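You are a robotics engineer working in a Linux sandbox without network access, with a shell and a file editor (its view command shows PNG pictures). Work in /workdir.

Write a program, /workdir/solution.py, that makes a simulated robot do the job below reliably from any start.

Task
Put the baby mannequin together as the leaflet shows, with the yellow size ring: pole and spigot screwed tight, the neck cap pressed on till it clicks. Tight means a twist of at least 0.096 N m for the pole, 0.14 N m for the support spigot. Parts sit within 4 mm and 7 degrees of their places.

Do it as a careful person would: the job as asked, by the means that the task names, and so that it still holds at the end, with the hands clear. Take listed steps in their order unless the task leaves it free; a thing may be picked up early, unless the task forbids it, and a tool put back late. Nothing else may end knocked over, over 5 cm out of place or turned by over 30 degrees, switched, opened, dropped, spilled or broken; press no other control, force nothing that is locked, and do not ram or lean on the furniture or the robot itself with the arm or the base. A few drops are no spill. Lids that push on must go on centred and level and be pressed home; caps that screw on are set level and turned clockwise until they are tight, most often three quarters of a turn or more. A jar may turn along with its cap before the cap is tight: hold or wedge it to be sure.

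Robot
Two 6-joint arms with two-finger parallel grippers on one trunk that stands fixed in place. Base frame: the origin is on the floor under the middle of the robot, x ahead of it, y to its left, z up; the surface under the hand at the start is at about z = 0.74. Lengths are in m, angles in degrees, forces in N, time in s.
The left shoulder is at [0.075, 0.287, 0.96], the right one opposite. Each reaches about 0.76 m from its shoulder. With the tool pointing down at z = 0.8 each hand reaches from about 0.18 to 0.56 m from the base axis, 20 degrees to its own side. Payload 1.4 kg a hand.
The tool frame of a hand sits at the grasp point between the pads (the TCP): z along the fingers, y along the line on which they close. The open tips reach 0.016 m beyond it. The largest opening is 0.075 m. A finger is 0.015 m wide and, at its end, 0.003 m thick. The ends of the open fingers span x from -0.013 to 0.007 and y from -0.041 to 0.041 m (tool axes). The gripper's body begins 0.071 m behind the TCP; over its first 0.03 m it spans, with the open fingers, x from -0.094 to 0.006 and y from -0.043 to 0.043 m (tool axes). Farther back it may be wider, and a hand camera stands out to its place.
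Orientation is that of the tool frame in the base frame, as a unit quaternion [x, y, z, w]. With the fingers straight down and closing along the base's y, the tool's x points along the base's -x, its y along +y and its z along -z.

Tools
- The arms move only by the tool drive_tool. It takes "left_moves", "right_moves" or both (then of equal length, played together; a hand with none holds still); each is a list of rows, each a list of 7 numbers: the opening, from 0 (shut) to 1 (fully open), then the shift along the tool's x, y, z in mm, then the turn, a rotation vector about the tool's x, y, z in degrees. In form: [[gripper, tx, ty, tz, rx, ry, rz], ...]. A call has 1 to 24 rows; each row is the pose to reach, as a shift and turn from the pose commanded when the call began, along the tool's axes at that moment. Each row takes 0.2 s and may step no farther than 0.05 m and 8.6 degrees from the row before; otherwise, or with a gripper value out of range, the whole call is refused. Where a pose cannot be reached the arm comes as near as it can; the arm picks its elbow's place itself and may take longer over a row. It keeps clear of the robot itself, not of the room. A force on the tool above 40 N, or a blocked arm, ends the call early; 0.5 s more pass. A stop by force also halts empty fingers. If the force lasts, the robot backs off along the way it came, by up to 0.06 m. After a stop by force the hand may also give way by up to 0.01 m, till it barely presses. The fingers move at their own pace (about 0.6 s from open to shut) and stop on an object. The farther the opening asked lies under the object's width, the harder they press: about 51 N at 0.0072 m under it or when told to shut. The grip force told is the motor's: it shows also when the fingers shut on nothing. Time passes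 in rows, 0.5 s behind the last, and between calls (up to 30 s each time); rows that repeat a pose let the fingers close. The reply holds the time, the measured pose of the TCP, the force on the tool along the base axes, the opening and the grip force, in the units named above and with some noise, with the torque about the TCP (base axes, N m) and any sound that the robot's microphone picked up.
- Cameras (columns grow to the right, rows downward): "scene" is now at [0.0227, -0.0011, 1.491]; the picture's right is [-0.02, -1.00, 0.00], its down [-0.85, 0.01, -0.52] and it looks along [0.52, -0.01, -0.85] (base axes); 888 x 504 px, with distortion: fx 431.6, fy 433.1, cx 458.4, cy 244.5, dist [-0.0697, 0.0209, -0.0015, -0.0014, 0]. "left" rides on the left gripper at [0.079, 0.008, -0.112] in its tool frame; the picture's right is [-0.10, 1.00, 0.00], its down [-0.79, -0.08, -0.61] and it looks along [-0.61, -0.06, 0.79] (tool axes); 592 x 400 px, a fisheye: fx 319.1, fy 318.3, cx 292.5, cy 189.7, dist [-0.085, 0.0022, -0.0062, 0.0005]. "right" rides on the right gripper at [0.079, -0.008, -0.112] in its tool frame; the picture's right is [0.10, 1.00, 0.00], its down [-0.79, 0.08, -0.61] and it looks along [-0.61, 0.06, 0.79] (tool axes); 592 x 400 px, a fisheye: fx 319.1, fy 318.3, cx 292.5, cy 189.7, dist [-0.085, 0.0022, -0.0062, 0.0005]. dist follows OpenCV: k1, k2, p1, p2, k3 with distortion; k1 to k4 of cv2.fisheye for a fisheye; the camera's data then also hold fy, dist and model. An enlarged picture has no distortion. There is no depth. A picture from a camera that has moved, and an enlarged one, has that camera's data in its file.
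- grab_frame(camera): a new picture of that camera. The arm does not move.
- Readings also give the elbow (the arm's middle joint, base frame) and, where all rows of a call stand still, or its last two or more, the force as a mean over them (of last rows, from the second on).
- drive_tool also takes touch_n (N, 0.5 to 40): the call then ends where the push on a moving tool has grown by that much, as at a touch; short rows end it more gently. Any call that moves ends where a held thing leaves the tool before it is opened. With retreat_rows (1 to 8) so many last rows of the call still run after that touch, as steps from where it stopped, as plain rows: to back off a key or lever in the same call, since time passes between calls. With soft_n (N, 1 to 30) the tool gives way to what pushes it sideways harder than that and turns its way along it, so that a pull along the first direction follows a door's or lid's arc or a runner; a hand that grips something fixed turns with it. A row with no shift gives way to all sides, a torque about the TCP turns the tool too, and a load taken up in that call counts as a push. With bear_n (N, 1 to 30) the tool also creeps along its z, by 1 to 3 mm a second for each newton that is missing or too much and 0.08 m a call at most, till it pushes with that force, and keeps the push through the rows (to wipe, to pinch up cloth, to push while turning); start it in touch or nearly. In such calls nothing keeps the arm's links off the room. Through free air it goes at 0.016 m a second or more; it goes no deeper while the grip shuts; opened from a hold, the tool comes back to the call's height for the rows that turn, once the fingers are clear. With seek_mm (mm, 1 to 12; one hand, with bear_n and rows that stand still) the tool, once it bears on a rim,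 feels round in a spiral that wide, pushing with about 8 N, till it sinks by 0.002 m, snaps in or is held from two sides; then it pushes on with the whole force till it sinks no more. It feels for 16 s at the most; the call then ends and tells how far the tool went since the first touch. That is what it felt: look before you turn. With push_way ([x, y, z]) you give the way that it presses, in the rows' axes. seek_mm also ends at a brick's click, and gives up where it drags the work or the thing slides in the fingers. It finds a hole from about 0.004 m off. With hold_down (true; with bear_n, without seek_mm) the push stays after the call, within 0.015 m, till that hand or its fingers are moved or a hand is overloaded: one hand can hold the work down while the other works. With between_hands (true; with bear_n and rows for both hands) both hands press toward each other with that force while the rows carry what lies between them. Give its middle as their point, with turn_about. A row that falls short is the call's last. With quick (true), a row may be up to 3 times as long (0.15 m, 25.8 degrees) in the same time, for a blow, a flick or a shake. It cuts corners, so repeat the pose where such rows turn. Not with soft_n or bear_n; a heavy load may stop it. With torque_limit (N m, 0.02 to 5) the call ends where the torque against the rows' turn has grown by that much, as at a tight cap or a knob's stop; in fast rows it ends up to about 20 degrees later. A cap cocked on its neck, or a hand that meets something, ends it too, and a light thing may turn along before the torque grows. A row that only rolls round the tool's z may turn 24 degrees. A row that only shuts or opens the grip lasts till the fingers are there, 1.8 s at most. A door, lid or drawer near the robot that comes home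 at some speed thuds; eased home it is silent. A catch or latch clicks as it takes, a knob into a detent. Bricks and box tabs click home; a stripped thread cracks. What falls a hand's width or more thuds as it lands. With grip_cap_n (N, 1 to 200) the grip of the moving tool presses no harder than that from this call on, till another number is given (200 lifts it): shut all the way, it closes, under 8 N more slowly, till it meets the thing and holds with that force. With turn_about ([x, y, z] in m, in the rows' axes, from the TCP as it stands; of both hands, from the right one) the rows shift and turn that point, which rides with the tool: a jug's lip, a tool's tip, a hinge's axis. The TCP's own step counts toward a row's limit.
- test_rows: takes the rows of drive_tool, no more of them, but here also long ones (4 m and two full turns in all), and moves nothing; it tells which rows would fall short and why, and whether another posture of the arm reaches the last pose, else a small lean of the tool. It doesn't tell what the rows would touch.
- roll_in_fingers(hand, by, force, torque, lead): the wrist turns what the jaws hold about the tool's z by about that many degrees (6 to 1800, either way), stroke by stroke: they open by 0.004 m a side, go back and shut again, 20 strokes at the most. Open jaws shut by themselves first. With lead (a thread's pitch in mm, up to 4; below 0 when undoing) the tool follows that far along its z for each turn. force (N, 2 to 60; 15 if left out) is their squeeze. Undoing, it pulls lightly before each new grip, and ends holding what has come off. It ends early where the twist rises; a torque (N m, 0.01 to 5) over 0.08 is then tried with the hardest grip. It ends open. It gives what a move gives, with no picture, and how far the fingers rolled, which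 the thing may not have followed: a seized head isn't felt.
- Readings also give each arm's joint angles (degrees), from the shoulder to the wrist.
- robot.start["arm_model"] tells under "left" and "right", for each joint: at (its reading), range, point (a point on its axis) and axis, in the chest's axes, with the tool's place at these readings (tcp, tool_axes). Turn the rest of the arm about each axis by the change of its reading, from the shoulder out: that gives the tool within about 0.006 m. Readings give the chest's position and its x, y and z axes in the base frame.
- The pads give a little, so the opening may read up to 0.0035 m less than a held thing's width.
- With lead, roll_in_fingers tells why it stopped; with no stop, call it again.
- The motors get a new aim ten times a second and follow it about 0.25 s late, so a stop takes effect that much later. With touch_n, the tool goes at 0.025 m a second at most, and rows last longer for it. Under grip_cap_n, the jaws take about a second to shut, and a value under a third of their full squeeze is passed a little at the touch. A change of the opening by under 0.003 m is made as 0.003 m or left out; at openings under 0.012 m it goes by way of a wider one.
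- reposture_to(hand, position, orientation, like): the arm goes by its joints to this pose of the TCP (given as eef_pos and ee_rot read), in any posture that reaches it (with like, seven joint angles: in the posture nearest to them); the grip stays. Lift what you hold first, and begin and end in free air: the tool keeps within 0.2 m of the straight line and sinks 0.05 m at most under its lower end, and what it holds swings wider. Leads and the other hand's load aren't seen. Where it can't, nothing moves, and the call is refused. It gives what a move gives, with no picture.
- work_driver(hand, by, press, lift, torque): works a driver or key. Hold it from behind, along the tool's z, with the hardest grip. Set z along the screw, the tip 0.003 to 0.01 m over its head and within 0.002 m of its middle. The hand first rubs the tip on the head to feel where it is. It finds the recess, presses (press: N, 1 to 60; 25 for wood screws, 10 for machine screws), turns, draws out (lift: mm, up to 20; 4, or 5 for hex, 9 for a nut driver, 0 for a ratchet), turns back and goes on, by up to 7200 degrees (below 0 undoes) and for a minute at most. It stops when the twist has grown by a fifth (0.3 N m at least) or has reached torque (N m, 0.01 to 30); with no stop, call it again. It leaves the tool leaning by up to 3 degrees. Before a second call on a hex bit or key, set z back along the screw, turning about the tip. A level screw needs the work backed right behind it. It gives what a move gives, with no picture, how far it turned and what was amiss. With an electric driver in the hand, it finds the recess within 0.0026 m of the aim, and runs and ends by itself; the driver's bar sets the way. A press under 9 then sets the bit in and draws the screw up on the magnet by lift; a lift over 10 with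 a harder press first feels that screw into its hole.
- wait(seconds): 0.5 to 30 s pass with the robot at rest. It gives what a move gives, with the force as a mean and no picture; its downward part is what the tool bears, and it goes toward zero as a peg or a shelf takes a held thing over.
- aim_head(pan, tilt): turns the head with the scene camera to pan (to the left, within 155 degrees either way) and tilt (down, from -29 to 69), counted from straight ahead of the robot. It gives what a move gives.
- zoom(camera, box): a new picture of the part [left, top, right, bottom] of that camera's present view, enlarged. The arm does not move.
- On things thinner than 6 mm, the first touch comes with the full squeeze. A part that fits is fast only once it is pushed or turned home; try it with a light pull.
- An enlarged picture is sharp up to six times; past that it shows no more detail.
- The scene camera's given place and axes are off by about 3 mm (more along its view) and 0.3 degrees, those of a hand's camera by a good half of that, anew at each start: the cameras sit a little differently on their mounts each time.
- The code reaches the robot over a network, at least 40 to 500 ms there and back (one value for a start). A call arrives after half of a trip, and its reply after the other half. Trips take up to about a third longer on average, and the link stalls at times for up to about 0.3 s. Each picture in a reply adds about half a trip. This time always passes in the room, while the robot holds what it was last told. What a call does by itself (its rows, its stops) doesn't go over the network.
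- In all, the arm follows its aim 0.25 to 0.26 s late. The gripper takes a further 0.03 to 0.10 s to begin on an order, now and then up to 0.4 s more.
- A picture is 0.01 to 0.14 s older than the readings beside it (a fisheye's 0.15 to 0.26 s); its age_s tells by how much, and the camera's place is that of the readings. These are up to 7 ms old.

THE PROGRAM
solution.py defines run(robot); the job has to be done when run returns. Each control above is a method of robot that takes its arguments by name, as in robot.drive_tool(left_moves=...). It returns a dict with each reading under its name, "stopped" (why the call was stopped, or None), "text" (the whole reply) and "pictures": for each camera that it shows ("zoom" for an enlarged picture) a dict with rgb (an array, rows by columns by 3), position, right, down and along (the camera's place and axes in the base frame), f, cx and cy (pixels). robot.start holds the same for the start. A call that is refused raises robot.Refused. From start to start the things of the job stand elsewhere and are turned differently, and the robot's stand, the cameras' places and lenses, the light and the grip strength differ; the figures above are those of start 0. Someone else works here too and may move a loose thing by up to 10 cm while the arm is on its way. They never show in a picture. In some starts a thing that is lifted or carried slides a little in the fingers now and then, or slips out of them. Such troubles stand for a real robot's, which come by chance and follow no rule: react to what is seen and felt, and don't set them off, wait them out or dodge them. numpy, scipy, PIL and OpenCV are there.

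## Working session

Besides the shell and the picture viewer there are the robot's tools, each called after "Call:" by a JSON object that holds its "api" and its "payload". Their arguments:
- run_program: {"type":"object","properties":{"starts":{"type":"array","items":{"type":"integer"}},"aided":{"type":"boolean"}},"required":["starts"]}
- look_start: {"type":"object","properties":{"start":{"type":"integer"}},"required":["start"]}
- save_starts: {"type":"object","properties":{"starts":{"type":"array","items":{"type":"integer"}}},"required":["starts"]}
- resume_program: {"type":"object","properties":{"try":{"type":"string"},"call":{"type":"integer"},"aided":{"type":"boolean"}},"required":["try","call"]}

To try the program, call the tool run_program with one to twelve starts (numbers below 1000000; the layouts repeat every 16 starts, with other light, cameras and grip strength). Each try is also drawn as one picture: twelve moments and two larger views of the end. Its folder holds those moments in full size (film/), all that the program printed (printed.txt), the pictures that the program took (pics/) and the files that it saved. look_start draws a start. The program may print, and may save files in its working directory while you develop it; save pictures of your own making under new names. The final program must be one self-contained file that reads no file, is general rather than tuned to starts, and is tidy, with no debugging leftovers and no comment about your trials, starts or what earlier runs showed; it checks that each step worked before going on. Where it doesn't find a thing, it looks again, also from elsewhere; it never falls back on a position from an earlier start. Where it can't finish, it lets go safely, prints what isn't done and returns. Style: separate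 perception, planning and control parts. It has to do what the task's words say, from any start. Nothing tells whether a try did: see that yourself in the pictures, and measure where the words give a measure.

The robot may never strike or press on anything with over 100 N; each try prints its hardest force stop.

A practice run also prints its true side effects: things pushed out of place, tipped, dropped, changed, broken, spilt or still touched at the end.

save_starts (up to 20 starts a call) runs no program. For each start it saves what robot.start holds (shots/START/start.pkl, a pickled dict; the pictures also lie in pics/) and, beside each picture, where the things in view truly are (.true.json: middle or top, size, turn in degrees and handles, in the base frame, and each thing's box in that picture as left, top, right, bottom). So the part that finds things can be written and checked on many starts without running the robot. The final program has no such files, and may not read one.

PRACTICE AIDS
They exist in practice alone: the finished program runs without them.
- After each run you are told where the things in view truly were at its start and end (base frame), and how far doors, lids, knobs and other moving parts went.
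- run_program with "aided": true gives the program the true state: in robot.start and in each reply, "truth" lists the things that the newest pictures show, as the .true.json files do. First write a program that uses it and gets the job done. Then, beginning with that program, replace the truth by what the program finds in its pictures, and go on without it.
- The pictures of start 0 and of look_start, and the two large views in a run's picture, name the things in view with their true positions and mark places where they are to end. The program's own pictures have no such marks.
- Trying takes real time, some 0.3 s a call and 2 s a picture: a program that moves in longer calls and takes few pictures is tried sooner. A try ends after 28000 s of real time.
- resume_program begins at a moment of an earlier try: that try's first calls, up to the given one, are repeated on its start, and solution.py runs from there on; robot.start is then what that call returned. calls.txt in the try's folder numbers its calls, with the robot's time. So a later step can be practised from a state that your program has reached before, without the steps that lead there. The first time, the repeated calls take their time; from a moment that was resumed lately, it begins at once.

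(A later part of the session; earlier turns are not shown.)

Call:
{"api": "run_program", "payload": {"starts": [64,68,69,71,73,74,75,76,77,79], "aided": true}}

```text
start 64: the program ran to its end; ended at 2028 s after 1145 calls; force stops 0; side effects: none; picture: runs/033_start64/film.png
truly, at the start (base frame, m): mannequin foot middle [0.409, 0.007, 0.756], turned 81.0 degrees; cover ring middle [0.497, -0.16, 0.746], turned -68.0 degrees; yellow size ring middle [0.408, -0.484, 0.749], turned 152.0 degrees; hip piece middle [0.462, 0.229, 0.807], turned -91.0 degrees; waist piece middle [0.61, 0.21, 0.787], turned 86.0 degrees; chest piece middle [0.45, 0.413, 0.809], turned 167.0 degrees; neck piece middle [0.362, -0.368, 0.761], turned 148.0 degrees; mannequin arm middle [0.601, -0.433, 0.763], turned 52.0 degrees; mannequin arm middle [0.546, 0.045, 0.762], turned -38.0 degrees; pole middle [0.419, -0.164, 0.749], turned -9.0 degrees; support spigot middle [0.61, -0.113, 0.752], turned 59.0 degrees; neck cap middle [0.511, -0.36, 0.753], turned -85.0 degrees; peg board middle [0.36, -0.222, 0.752], turned -83.0 degrees; blue size ring middle [0.472, -0.29, 0.749], turned -90.0 degrees; arm holder middle [0.63, -0.234, 0.817], turned -88.0 degrees
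truly, at the end (base frame, m): mannequin foot middle [0.392, -0.02, 0.756], turned -8.0 degrees; cover ring middle [0.391, -0.02, 0.756], turned -70.0 degrees; yellow size ring middle [0.392, -0.02, 0.771], turned 168.0 degrees; hip piece middle [0.392, -0.02, 0.864], turned -90.0 degrees; waist piece middle [0.392, -0.019, 0.954], turned 90.0 degrees; chest piece middle [0.391, -0.019, 1.046], turned 90.0 degrees; neck piece middle [0.392, -0.018, 1.114], turned -98.0 degrees; mannequin arm middle [0.391, -0.131, 0.997], turned -90.0 degrees; mannequin arm middle [0.392, 0.093, 0.997], turned 90.0 degrees; neck cap middle [0.392, -0.018, 1.14], turned -83.0 degrees; peg board middle [0.36, -0.222, 0.752], turned -83.0 degrees; blue size ring middle [0.472, -0.29, 0.749], turned -90.0 degrees
The mannequin is put together.

start 68: the program ran to its end; ended at 2220 s after 1262 calls; force stops 0; side effects: none; picture: runs/033_start68/film.png
truly, at the start (base frame, m): mannequin foot middle [0.494, 0.128, 0.756], turned 95.0 degrees; cover ring middle [0.733, 0.037, 0.746], turned -103.0 degrees; yellow size ring middle [0.346, 0.039, 0.749], turned 95.0 degrees; hip piece middle [0.399, 0.347, 0.807], turned -80.0 degrees; waist piece middle [0.567, 0.359, 0.787], turned -84.0 degrees; chest piece middle [0.463, 0.579, 0.809], turned 14.0 degrees; neck piece middle [0.575, -0.28, 0.761], turned 77.0 degrees; mannequin arm middle [0.461, -0.253, 0.762], turned -145.0 degrees; mannequin arm middle [0.468, -0.111, 0.761], turned -24.0 degrees; pole middle [0.311, 0.229, 0.749], turned 38.0 degrees; support spigot middle [0.692, 0.1, 0.752], turned 84.0 degrees; neck cap middle [0.497, -0.305, 0.753], turned 83.0 degrees; peg board middle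 [0.379, -0.09, 0.752], turned -91.0 degrees; blue size ring middle [0.472, -0.19, 0.749], turned -90.0 degrees; arm holder middle [0.561, -0.149, 0.817], turned -85.0 degrees
truly, at the end (base frame, m): mannequin foot middle [0.408, 0.151, 0.756], turned 16.0 degrees; cover ring middle [0.408, 0.15, 0.756], turned -121.0 degrees; yellow size ring middle [0.407, 0.151, 0.771], turned 141.0 degrees; hip piece middle [0.408, 0.151, 0.864], turned -91.0 degrees; waist piece middle [0.408, 0.151, 0.954], turned -91.0 degrees; chest piece middle [0.408, 0.151, 1.046], turned -90.0 degrees; neck piece middle [0.408, 0.151, 1.114], turned 77.0 degrees; mannequin arm middle [0.407, 0.039, 0.997], turned -90.0 degrees; mannequin arm middle [0.409, 0.264, 0.997], turned 90.0 degrees; neck cap middle [0.408, 0.151, 1.14], turned -59.0 degrees
The mannequin is put together.

start 69: the program ran to its end; ended at 1567 s after 1045 calls; force stops 0; side effects: none; picture: runs/033_start69/film.png
truly, at the start (base frame, m): mannequin foot middle [0.5, 0.12, 0.756], turned -90.0 degrees; cover ring middle [0.354, 0.022, 0.746], turned 27.0 degrees; yellow size ring middle [0.683, 0.089, 0.749], turned -60.0 degrees; hip piece middle [0.4, 0.34, 0.807], turned -80.0 degrees; waist piece middle [0.575, 0.347, 0.787], turned -104.0 degrees; chest piece middle [0.566, 0.549, 0.809], turned 45.0 degrees; neck piece middle [0.709, -0.109, 0.761], turned 80.0 degrees; mannequin arm middle [0.558, -0.34, 0.762], turned 72.0 degrees; mannequin arm middle [0.492, -0.115, 0.763], turned 109.0 degrees; pole middle [0.412, -0.167, 0.761], turned -152.0 degrees; support spigot middle [0.613, -0.022, 0.752], turned -14.0 degrees; neck cap middle [0.488, -0.379, 0.753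], turned 115.0 degrees; peg board middle [0.39, -0.118, 0.752], turned -96.0 degrees; blue size ring middle [0.478, -0.201, 0.749], turned -101.0 degrees; arm holder middle [0.571, -0.136, 0.817], turned -92.0 degrees
truly, at the end (base frame, m): mannequin foot middle [0.451, 0.12, 0.756], turned 177.0 degrees; cover ring middle [0.45, 0.12, 0.756], turned 36.0 degrees; yellow size ring middle [0.451, 0.12, 0.771], turned -108.0 degrees; hip piece middle [0.45, 0.12, 0.864], turned -87.0 degrees; waist piece middle [0.45, 0.121, 0.954], turned -87.0 degrees; chest piece middle [0.449, 0.121, 1.046], turned -87.0 degrees; neck piece middle [0.45, 0.12, 1.114], turned 128.0 degrees; mannequin arm middle [0.455, 0.009, 0.997], turned -87.0 degrees; mannequin arm middle [0.444, 0.233, 0.997], turned 93.0 degrees; neck cap middle [0.45, 0.12, 1.14], turned -170.0 degrees
The mannequin is put together.

start 71: the program ran to its end; ended at 833 s after 386 calls; force stops 0; side effects: wj form pole on the floor; picture: runs/033_start71/film.png
truly, at the start (base frame, m): mannequin foot middle [0.559, 0.179, 0.756], turned 86.0 degrees; cover ring middle [0.422, -0.192, 0.746], turned 153.0 degrees; yellow size ring middle [0.739, -0.131, 0.749], turned 28.0 degrees; hip piece middle [0.456, 0.374, 0.807], turned -80.0 degrees; waist piece middle [0.608, 0.393, 0.787], turned -87.0 degrees; chest piece middle [0.526, 0.592, 0.809], turned -34.0 degrees; neck piece middle [0.47, -0.293, 0.761], turned -149.0 degrees; mannequin arm middle [0.64, 0.026, 0.764], turned -96.0 degrees; mannequin arm middle [0.555, -0.028, 0.764], turned 28.0 degrees; pole middle [0.391, 0.188, 0.749], turned -110.0 degrees; support spigot middle [0.456, -0.13, 0.752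], turned -81.0 degrees; neck cap middle [0.567, -0.229, 0.753], turned 102.0 degrees; peg board middle [0.436, -0.037, 0.752], turned -87.0 degrees; blue size ring middle [0.522, -0.14, 0.749], turned -90.0 degrees
truly, at the end (base frame, m): mannequin foot middle [0.469, 0.141, 0.756], turned 72.0 degrees; cover ring middle [0.469, 0.142, 0.756], turned 138.0 degrees; yellow size ring middle [0.739, -0.131, 0.749], turned 28.0 degrees; hip piece middle [0.456, 0.374, 0.807], turned -80.0 degrees; waist piece middle [0.608, 0.393, 0.787], turned -87.0 degrees; chest piece middle [0.526, 0.592, 0.809], turned -34.0 degrees; neck piece middle [0.569, -0.291, 0.761], turned -147.0 degrees; mannequin arm middle [0.64, 0.026, 0.764], turned -96.0 degrees; mannequin arm middle [0.556, -0.028, 0.764], turned 29.0 degrees; support spigot middle [0.456, -0.13, 0.752], turned -81.0 degrees; neck cap middle [0.567, -0.229, 0.753], turned 102.0 degrees
ABORTED

start 73: the program ran to its end; ended at 370 s after 226 calls; force stops 0; side effects: none; picture: runs/033_start73/film.png
truly, at the start (base frame, m): mannequin foot middle [0.504, 0.062, 0.756], turned -99.0 degrees; cover ring middle [0.677, 0.091, 0.746], turned 112.0 degrees; yellow size ring middle [0.346, 0.111, 0.749], turned -87.0 degrees; hip piece middle [0.409, 0.366, 0.807], turned -86.0 degrees; waist piece middle [0.604, 0.301, 0.787], turned 155.0 degrees; chest piece middle [0.584, 0.506, 0.809], turned -55.0 degrees; neck piece middle [0.367, -0.261, 0.761], turned -94.0 degrees; mannequin arm middle [0.614, -0.322, 0.762], turned -141.0 degrees; mannequin arm middle [0.629, -0.094, 0.761], turned -45.0 degrees; pole middle [0.424, -0.185, 0.749], turned 157.0 degrees; support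 spigot middle [0.601, -0.035, 0.752], turned 59.0 degrees; neck cap middle [0.368, -0.389, 0.753], turned -99.0 degrees; peg board middle [0.351, -0.111, 0.752], turned -90.0 degrees; blue size ring middle [0.442, -0.211, 0.749], turned -90.0 degrees; arm holder middle [0.651, -0.174, 0.817], turned -58.0 degrees
truly, at the end (base frame, m): mannequin foot middle [0.443, 0.18, 0.756], turned 68.0 degrees; cover ring middle [0.692, 0.095, 0.746], turned 120.0 degrees; yellow size ring middle [0.344, 0.112, 0.749], turned -83.0 degrees; hip piece middle [0.409, 0.366, 0.807], turned -86.0 degrees; waist piece middle [0.604, 0.301, 0.787], turned 155.0 degrees; chest piece middle [0.584, 0.506, 0.809], turned -55.0 degrees; neck piece middle [0.367, -0.261, 0.761], turned -94.0 degrees; mannequin arm middle [0.614, -0.322, 0.762], turned -141.0 degrees; mannequin arm middle [0.629, -0.094, 0.761], turned -45.0 degrees; pole middle [0.424, -0.185, 0.749], turned 157.0 degrees; support spigot middle [0.601, -0.035, 0.752], turned 59.0 degrees; neck cap middle [0.368, -0.389, 0.753], turned -99.0 degrees; arm holder middle [0.651, -0.174, 0.817], turned -58.0 degrees; leaflet middle [0.886, 0.366, 0.873], turned -102.0 degrees; peg board middle [0.351, -0.111, 0.752], turned -90.0 degrees; blue size ring middle [0.442, -0.211, 0.749], turned -90.0 degrees
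ABORTED

start 74: the program ran to its end; ended at 2113 s after 1146 calls; force stops 0; side effects: none; picture: runs/033_start74/film.png
truly, at the start (base frame, m): mannequin foot middle [0.471, 0.12, 0.756], turned 179.0 degrees; cover ring middle [0.632, 0.173, 0.746], turned -161.0 degrees; yellow size ring middle [0.598, -0.34, 0.749], turned 140.0 degrees; hip piece middle [0.405, 0.323, 0.807], turned -88.0 degrees; waist piece middle [0.573, 0.324, 0.787], turned -9.0 degrees; chest piece middle [0.484, 0.575, 0.809], turned 42.0 degrees; neck piece middle [0.4, -0.34, 0.761], turned 38.0 degrees; mannequin arm middle [0.631, -0.267, 0.761], turned 153.0 degrees; mannequin arm middle [0.693, -0.014, 0.763], turned 4.0 degrees; pole middle [0.324, -0.26, 0.749], turned -12.0 degrees; support spigot middle [0.529, -0.306, 0.752], turned 131.0 degrees; neck cap middle [0.671, -0.326, 0.753], turned 1.0 degrees; peg board middle [0.382, -0.09, 0.752], turned -90.0 degrees; blue size ring middle [0.564, -0.223, 0.749], turned -67.0 degrees; arm holder middle [0.635, -0.138, 0.817], turned -67.0 degrees
truly, at the end (base frame, m): mannequin foot middle [0.399, 0.095, 0.756], turned 68.0 degrees; cover ring middle [0.399, 0.095, 0.756], turned -63.0 degrees; yellow size ring middle [0.4, 0.096, 0.771], turned -172.0 degrees; hip piece middle [0.399, 0.096, 0.864], turned 90.0 degrees; waist piece middle [0.399, 0.097, 0.954], turned -90.0 degrees; chest piece middle [0.399, 0.097, 1.046], turned -90.0 degrees; neck piece middle [0.399, 0.098, 1.114], turned 146.0 degrees; mannequin arm middle [0.398, -0.015, 0.998], turned -90.0 degrees; mannequin arm middle [0.4, 0.209, 0.997], turned 90.0 degrees; neck cap middle [0.399, 0.098, 1.14], turned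 48.0 degrees
The mannequin is put together.

start 75: the program ran to its end; ended at 1706 s after 1081 calls; force stops 0; side effects: none; picture: runs/033_start75/film.png
truly, at the start (base frame, m): mannequin foot middle [0.384, 0.008, 0.756], turned 76.0 degrees; cover ring middle [0.454, -0.147, 0.746], turned -92.0 degrees; yellow size ring middle [0.483, -0.456, 0.749], turned -16.0 degrees; hip piece middle [0.472, 0.216, 0.807], turned -100.0 degrees; waist piece middle [0.645, 0.004, 0.787], turned -47.0 degrees; chest piece middle [0.473, 0.379, 0.809], turned 178.0 degrees; neck piece middle [0.464, -0.352, 0.761], turned -179.0 degrees; mannequin arm middle [0.603, -0.13, 0.763], turned -128.0 degrees; mannequin arm middle [0.449, -0.072, 0.763], turned 101.0 degrees; support spigot middle [0.582, -0.396, 0.752], turned -52.0 degrees; neck cap middle [0.365, -0.441, 0.753], turned -168.0 degrees; peg board middle [0.372, -0.189, 0.752], turned -88.0 degrees; blue size ring middle [0.472, -0.29, 0.749], turned -90.0 degrees; arm holder middle [0.562, -0.232, 0.817], turned -88.0 degrees
truly, at the end (base frame, m): mannequin foot middle [0.382, 0.012, 0.756], turned -53.0 degrees; cover ring middle [0.382, 0.011, 0.756], turned 164.0 degrees; yellow size ring middle [0.382, 0.011, 0.771], turned -62.0 degrees; hip piece middle [0.381, 0.011, 0.864], turned -90.0 degrees; waist piece middle [0.381, 0.012, 0.954], turned -90.0 degrees; chest piece middle [0.38, 0.012, 1.046], turned 90.0 degrees; neck piece middle [0.381, 0.012, 1.114], turned 169.0 degrees; mannequin arm middle [0.38, -0.1, 0.997], turned -90.0 degrees; mannequin arm middle [0.38, 0.124, 0.997], turned 90.0 degrees; neck cap middle [0.381, 0.012, 1.14], turned -159.0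 degrees
The mannequin is put together.

start 76: the program ran to its end; ended at 1684 s after 977 calls; force stops 0; side effects: none; picture: runs/033_start76/film.png
truly, at the start (base frame, m): mannequin foot middle [0.508, 0.225, 0.756], turned 5.0 degrees; cover ring middle [0.347, 0.228, 0.746], turned 176.0 degrees; yellow size ring middle [0.585, 0.086, 0.749], turned -106.0 degrees; hip piece middle [0.395, 0.421, 0.807], turned -78.0 degrees; waist piece middle [0.586, 0.43, 0.787], turned -163.0 degrees; chest piece middle [0.382, 0.604, 0.809], turned 17.0 degrees; neck piece middle [0.391, -0.253, 0.761], turned -157.0 degrees; mannequin arm middle [0.566, -0.169, 0.766], turned -51.0 degrees; mannequin arm middle [0.513, -0.078, 0.761], turned 26.0 degrees; pole middle [0.507, -0.2, 0.749], turned -158.0 degrees; support spigot middle [0.358, 0.284, 0.752], turned 118.0 degrees; neck cap middle [0.572, -0.244, 0.753], turned -123.0 degrees; returns tray middle [0.54, -0.63, 0.775], turned -86.0 degrees
truly, at the end (base frame, m): mannequin foot middle [0.473, 0.183, 0.756], turned 104.0 degrees; cover ring middle [0.473, 0.183, 0.756], turned 149.0 degrees; yellow size ring middle [0.473, 0.184, 0.771], turned 118.0 degrees; hip piece middle [0.473, 0.184, 0.864], turned -94.0 degrees; waist piece middle [0.473, 0.185, 0.954], turned 86.0 degrees; chest piece middle [0.473, 0.185, 1.046], turned -94.0 degrees; neck piece middle [0.472, 0.186, 1.114], turned -112.0 degrees; mannequin arm middle [0.465, 0.073, 0.997], turned -94.0 degrees; mannequin arm middle [0.48, 0.297, 0.997], turned 86.0 degrees; neck cap middle [0.472, 0.186, 1.14], turned -68.0 degrees; returns tray middle [0.54, -0.63, 0.775], turned -86.0 degrees
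The mannequin is put together.

start 77: the program ran to its end; ended at 1815 s after 1102 calls; force stops 0; side effects: none; picture: runs/033_start77/film.png
truly, at the start (base frame, m): mannequin foot middle [0.55, 0.12, 0.756], turned -90.0 degrees; cover ring middle [0.406, 0.054, 0.746], turned -18.0 degrees; yellow size ring middle [0.535, -0.077, 0.749], turned -23.0 degrees; hip piece middle [0.452, 0.33, 0.807], turned -84.0 degrees; waist piece middle [0.65, 0.321, 0.787], turned -129.0 degrees; chest piece middle [0.546, 0.555, 0.809], turned -150.0 degrees; neck piece middle [0.409, -0.219, 0.761], turned -100.0 degrees; mannequin arm middle [0.692, -0.309, 0.762], turned 130.0 degrees; mannequin arm middle [0.702, 0.04, 0.762], turned -106.0 degrees; pole middle [0.385, 0.003, 0.749], turned 136.0 degrees; support spigot middle [0.465, -0.067, 0.758], turned -45.0 degrees; neck cap middle [0.487, -0.314, 0.753], turned 108.0 degrees; peg board middle [0.416, -0.093, 0.752], turned -91.0 degrees; blue size ring middle [0.522, -0.19, 0.749], turned -90.0 degrees; arm holder middle [0.664, -0.158, 0.817], turned -105.0 degrees
truly, at the end (base frame, m): mannequin foot middle [0.456, 0.166, 0.756], turned -177.0 degrees; cover ring middle [0.456, 0.167, 0.756], turned 1.0 degrees; yellow size ring middle [0.456, 0.167, 0.771], turned -58.0 degrees; hip piece middle [0.456, 0.167, 0.864], turned -92.0 degrees; waist piece middle [0.456, 0.168, 0.954], turned -92.0 degrees; chest piece middle [0.457, 0.168, 1.046], turned -92.0 degrees; neck piece middle [0.457, 0.168, 1.114], turned -55.0 degrees; mannequin arm middle [0.461, 0.28, 0.997], turned 88.0 degrees; mannequin arm middle [0.453, 0.056, 0.998], turned -92.0 degrees; neck cap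 middle [0.457, 0.168, 1.14], turned 126.0 degrees
The mannequin is put together.

start 79: the program ran to its end; ended at 2468 s after 1184 calls; force stops 0; side effects: wj form cap is still touched; picture: runs/033_start79/film.png
truly, at the start (base frame, m): mannequin foot middle [0.454, 0.017, 0.756], turned -178.0 degrees; cover ring middle [0.697, -0.17, 0.746], turned 123.0 degrees; yellow size ring middle [0.385, -0.383, 0.749], turned 176.0 degrees; hip piece middle [0.469, 0.278, 0.807], turned 87.0 degrees; waist piece middle [0.646, 0.153, 0.787], turned 93.0 degrees; chest piece middle [0.496, 0.458, 0.809], turned -165.0 degrees; neck piece middle [0.451, -0.426, 0.761], turned 173.0 degrees; mannequin arm middle [0.565, -0.031, 0.762], turned 30.0 degrees; mannequin arm middle [0.475, -0.285, 0.761], turned -101.0 degrees; pole middle [0.528, -0.393, 0.749], turned 116.0 degrees; support spigot middle [0.317, -0.217, 0.752], turned 167.0 degrees; neck cap middle [0.552, -0.486, 0.753], turned 167.0 degrees; peg board middle [0.381, -0.24, 0.752], turned -90.0 degrees; arm holder middle [0.514, -0.199, 0.817], turned -123.0 degrees; blue size ring middle [0.472, -0.34, 0.749], turned -90.0 degrees
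truly, at the end (base frame, m): mannequin foot middle [0.38, 0.051, 0.756], turned 117.0 degrees; cover ring middle [0.38, 0.05, 0.756], turned 131.0 degrees; yellow size ring middle [0.379, 0.051, 0.771], turned 146.0 degrees; hip piece middle [0.38, 0.05, 0.864], turned 88.0 degrees; waist piece middle [0.379, 0.051, 0.954], turned 88.0 degrees; chest piece middle [0.38, 0.051, 1.046], turned 89.0 degrees; neck piece middle [0.38, 0.052, 1.114], turned -164.0 degrees; mannequin arm middle [0.377, -0.061, 0.997], turned -91.0 degrees; mannequin arm middle [0.382, 0.164, 0.997], turned 89.0 degrees; neck cap middle [0.435, 0.114, 1.143], turned -170.0 degrees
ABORTED
```

```bash
cd /workdir && cp -r src src_033; for d in runs/033_start*; do echo "## ${d##*start}: $(grep -h '^=====' $d/out.txt | awk '{printf "%s%s ",substr($2,1,4),$3}')"; grep -h "^PRINT" $d/out.txt | grep -v "put together" | cut -c7-110; grep -h "^END" $d/out.txt | cut -c1-45; done
```

```text
## 64: cove@40 pole@103 trou@258 pole@272 yell@426 spig@516 hip1@705 wais@753 ches@803 arm1@866 arm2@925 neck@1028 cap1@1070 
The pole: the pole does not go on.
END sim 2021.1 real 3309 cpu 236 MB 658 {'dri
## 68: cove@41 trou@103 cove@106 pole@171 yell@355 spig@403 trou@508 spig@520 hip1@668 wais@721 trou@748 wais@750 trou@782 wais@784 ches@846 arm1@924 trou@951 arm1@969 arm2@1028 neck@1092 cap1@1162 
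The cover: the cover has slipped out of the fingers.
The spigot: the spigot does not go on.
The waist: the waist has slipped out of the fingers.
The waist: the waist has slipped out of the fingers.
The arm: a pose is out of reach.
While letting go: a pose is out of reach.
END sim 2212.7 real 3471 cpu 269 MB 805 {'dri
## 69: cove@40 pole@120 yell@287 spig@378 hip1@537 wais@587 ches@638 arm1@693 arm2@755 neck@864 cap1@952 
END sim 1564.6 real 2713 cpu 218 MB 753 {'dri
## 71: cove@40 pole@119 trou@162 pole@162 trou@202 pole@202 trou@247 pole@247 trou@292 pole@292 trou@339 pole@339 trou@386 
The pole: the pole is not to be seen.
The pole: the pole is not to be seen.
The pole: the pole is not to be seen.
The pole: the pole is not to be seen.
The pole: the pole is not to be seen.
The pole: the pole is not to be seen.
END sim 833.4 real 1269 cpu 239 MB 401 {'driv
## 73: cove@40 trou@91 cove@94 trou@118 cove@121 trou@145 cove@148 trou@172 cove@175 trou@199 cove@202 trou@226 
The cover: the fingers have missed the cover.
The cover: the fingers have missed the cover.
The cover: the fingers have missed the cover.
The cover: the fingers have missed the cover.
The cover: the fingers have missed the cover.
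The cover: the fingers have missed the cover.
END sim 370.4 real 508 cpu 67 MB 350 {'drive_
## 74: cove@40 trou@162 cove@178 trou@192 cove@194 pole@248 yell@397 spig@489 hip1@622 wais@675 ches@719 arm1@771 arm2@873 neck@972 cap1@1043 
The cover: the cover does not go on.
While letting go: a pose is out of reach.
The cover: the cover is not where it was.
END sim 2105.6 real 3407 cpu 237 MB 419 {'dri
## 75: cove@40 pole@83 trou@251 pole@266 yell@416 spig@473 hip1@617 wais@666 ches@712 arm1@767 arm2@854 neck@953 cap1@1003 
The pole: the pole does not go on.
END sim 1704.7 real 3026 cpu 288 MB 453 {'dri
## 76: cove@40 pole@106 yell@294 spig@342 hip1@484 wais@543 ches@607 arm1@662 arm2@760 neck@843 cap1@888 
END sim 1679.0 real 2809 cpu 243 MB 853 {'dri
## 77: cove@40 pole@117 yell@253 spig@304 hip1@478 wais@522 ches@569 trou@589 ches@591 arm1@665 trou@824 arm1@827 arm2@893 neck@977 cap1@1021 
The chest: the chest has slipped out of the fingers.
The arm: the arm is not home.
END sim 1811.2 real 3104 cpu 249 MB 764 {'dri
## 79: cove@41 pole@115 yell@259 spig@380 hip1@521 trou@540 hip1@542 trou@572 hip1@574 wais@637 trou@660 wais@672 ches@719 arm1@889 arm2@956 trou@983 arm2@987 neck@1066 cap1@1111 trou@1184 
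The hip: the hip has slipped out of the fingers.
The hip: the hip has slipped out of the fingers.
The waist: the waist or the foot is not where it was.
The arm: the fingers have missed the arm.
The cap: a pose is out of reach.
END sim 2467.8 real 4094 cpu 347 MB 657 {'dri
```

```bash
cd /workdir && wc -l src/*.py && ls runs | tail -20
```

```text
   110 src/00_head.py
   115 src/10_shapes.py
    85 src/15_parts.py
    25 src/16_rests.py
   313 src/20_fit.py
    91 src/40_kin.py
   206 src/45_hand.py
   253 src/46_find.py
   241 src/47_cell.py
   177 src/50_room.py
   100 src/52_grasps.py
    44 src/53_joints.py
   410 src/55_plans.py
   192 src/60_motion.py
   184 src/65_insert.py
   277 src/70_skills.py
   174 src/80_job.py
  2997 total
031_start68
031_start69
031_start71
031_start73
031_start74
031_start75
031_start76
031_start77
031_start79
032_start68
033_start64
033_start68
033_start69
033_start71
033_start73
033_start74
033_start75
033_start76
033_start77
033_start79
```

```bash
cd /workdir && cat src/80_job.py
```

```text
# ======================================================================================
# The job
# ======================================================================================

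class Assembly:
    STEPS = (("cover", 1), ("pole", 1), ("yellow", 1), ("spigot", 1), ("hip", 1), ("waist", 1), ("chest", 1),
             ("arm", 1), ("arm", 2), ("neck", 1), ("cap", 1))
    LOOKOUTS = np.array([(10, 9, 91, 80, 94, -65), (26, 12, 82, 62, 76, -31), (17, 10, 89, 79, 90, 2),
                         (15, 23, 67, 80, 95, 34)]) * DEG
    TRIES = 10

    def __init__(self, robot):
        self.cell = Cell(robot)
        self.planner = Planner(self.cell)
        self.handling = Handling(self.cell, self.planner)
        self.tight = []

    def survey(self):
        """Finds the things from the head, then from both hands, which also shows how the arms truly stand."""
        cell, handling = self.cell, self.handling
        for drive in handling.drives.values():
            drive.follow([handling.PARKED])
        cell.call("aim_head", pan=8, tilt=56)
        views = [cell.survey()]
        for hand in cell.hands:
            mounted = False
            for q in self.LOOKOUTS:
                handling.travel_to(hand, q + hand.bias(q))
                mounted = mounted or cell.find_mount(hand)
                views.append(cell.locate(hand))
            handling.park(hand)
        cell.things = [body for body in cell.things if body.name not in LYING]
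        self.explore(views, ORDER + ("foot",))

    def explore(self, views, names):
        """Looks for what is missing, from more and more sides, till all things of these names are found."""
        cell, handling = self.cell, self.handling
        for _ in range(7):
            hideouts = cell.seek(views)
            if not len(hideouts) or not set(names) & set(cell.missing()):
                break
            hand, posture = self.planner.vantage(hideouts, views)
            handling.park(cell.other(hand))
            handling.travel_to(hand, posture)
            views.append(cell.locate(hand))
        handling.park(*cell.hands)

    def review(self, name):
        """Makes sure where the things are, and above all those of this name."""
        cell = self.cell
        self.handling.park(*cell.hands)
        if cell.strays(cell.overview(800.0)) or set(ORDER) & set(cell.missing()):
            view = cell.overview().freeze()
            for body in cell.strays(view):
                note("stray", truth(cell, body))
                if len(cell.family(body)) > 1:
                    cell.trace(body, [view])
                else:
                    cell.forget(body)
            cell.fallen(view)
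            self.explore([view], (name, "foot"))
        if not cell.named("foot"):
            raise Trouble("the foot is not to be seen")

    def place_foot(self):
        foot = self.cell.named("foot")[0]
        place = self.planner.foot_place(foot)
        if place is not None and not self.planner.tried:
            self.handling.put_down(*self.handling.fetch(foot, [place], exact=False))

    def clear_the_way(self):
        """Moves the parts that would be hard to take once the mannequin has grown."""
        planner = self.planner
        for body in [b for b in self.cell.things if b.name in ORDER[ORDER.index("hip") + 1:]]:
            later = planner.effort(body, planner.later_rooms(body))
            if later > planner.HARD and planner.effort(body, planner.rooms([body])) < later - 2:
                self.handling.set_aside(body)

    def mount(self, name):
        cell, handling, joint = self.cell, self.handling, JOINTS[name]
        host = cell.mounted(joint.host)[0]
        body, goals = self.planner.next_part(name)
        before = host.world()
        hand, goal = handling.fetch(body, goals, joint.rise)
        self.planner.tried.append((hand, goal @ inv(body.T)))
        handling.travel(hand, shift(UP * joint.rise) @ goal @ inv(body.T))
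        insertion = Insertion(handling.drives[hand], self.planner.room(hand), host, inv(before) @ goal)
        insertion.run()
        handling.release(hand, host)
        self.check_seat(body, insertion.seat, hand)

    def check_seat(self, body, seat, hand):
        """Takes a part for loose again if it is seen not to be home."""
        cell, host, height = self.cell, body.parent, body.T[2, 3] - seat[2, 3]
        body.T = seat.copy()
        for member in cell.family(body):
            member.unsettle()
        body.loosen(2, 2.5)
        places = [seat] + [shift(UP * height) @ seat] * bool(height > 4 * MM)
        in_line = cell.align(cell.views_of(body, hand), body, host, places, hand)
        off, askew = norm(apply(body.T - seat, body.shape.centre)), angle(body.T[:3, 2], UP)
        note("  seat", in_line, off / MM, askew / DEG, truth(cell, body), truth(cell, host))
        if body.name != "cap" and (body.T[2, 3] - seat[2, 3] > 3.5 * MM if in_line else off > 5 * MM or askew > 7 * DEG):
            body.join(None)
            raise Trouble(f"the {body.name} is not home")
        body.T, body.spread = seat, body.slack()

    def screw(self, body):
        cell, handling = self.cell, self.handling
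        hand, first, last = self.planner.strokes(body, apply(body.world(), UP * (THREADS[body.name][1] - 2 * MM)))
        note("screw", hand.name, first / DEG, last / DEG)
        screwing = Screwing(handling.drives[hand], body, first, last)
        handling.park(cell.other(hand))
        handling.drives[hand].grip = screwing.OPENING / OPEN
        handling.travel(hand, screwing.tool(first, 0.05))
        cell.confirm([cell.view(hand), cell.view(hand, body.middle(), 0.1)], [body], [hand], 4 * MM)
        if not screwing.run():
            raise Trouble(f"the {body.name} does not get tight")
        body.T = pose(rot(UP * yaw_of(body.T)), JOINTS[body.name].seat[:3, 3] - UP * TURNS * PITCH)
        self.tight.append(body)

    def undone(self):
        return [(name, count) for name, count in self.STEPS if len(self.cell.mounted(name)) < count
                or name in THREADS and self.cell.mounted(name)[0] not in self.tight]

    def do(self, name, count):
        self.review(name)
        if len(self.cell.mounted(name)) < count:
            if name == "cover":
                self.place_foot()
            if name == "hip":
                self.clear_the_way()
            self.mount(name)
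        if name in THREADS:
            self.screw(self.cell.mounted(name)[0])
        self.planner.tried.clear()

    def run(self):
        self.survey()
        tries = Counter()
        while self.undone() and tries[self.undone()[0]] < self.TRIES:
            step = self.undone()[0]
            tries[step] += 1
            stage(self, step)
            try:
                self.do(*step)
            except Trouble as trouble:
                print(f"The {step[0]}: {trouble}.")
                stage(self, "trouble")
                self.recover()
            if not self.undone():
                self.recover()
                self.cell.fallen(self.cell.overview())

    def recover(self):
        """Leaves both hands empty and parked, the empty ones first."""
        for hand in sorted(self.cell.hands, key=lambda hand: hand.load is not None) * 3:
            try:
                if hand.load or not self.handling.parked(hand):
                    self.handling.recover(hand)
            except Trouble as trouble:
                print(f"While letting go: {trouble}.")


def run(robot):
    assembly = Assembly(robot)
    try:
        assembly.run()
    except Trouble as trouble:
        print(f"Cannot go on: {trouble}.")
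    left = [name for name, _ in assembly.undone()]
    print("Not done: " + ", ".join(left) + "." if left else "The mannequin is put together.")
```

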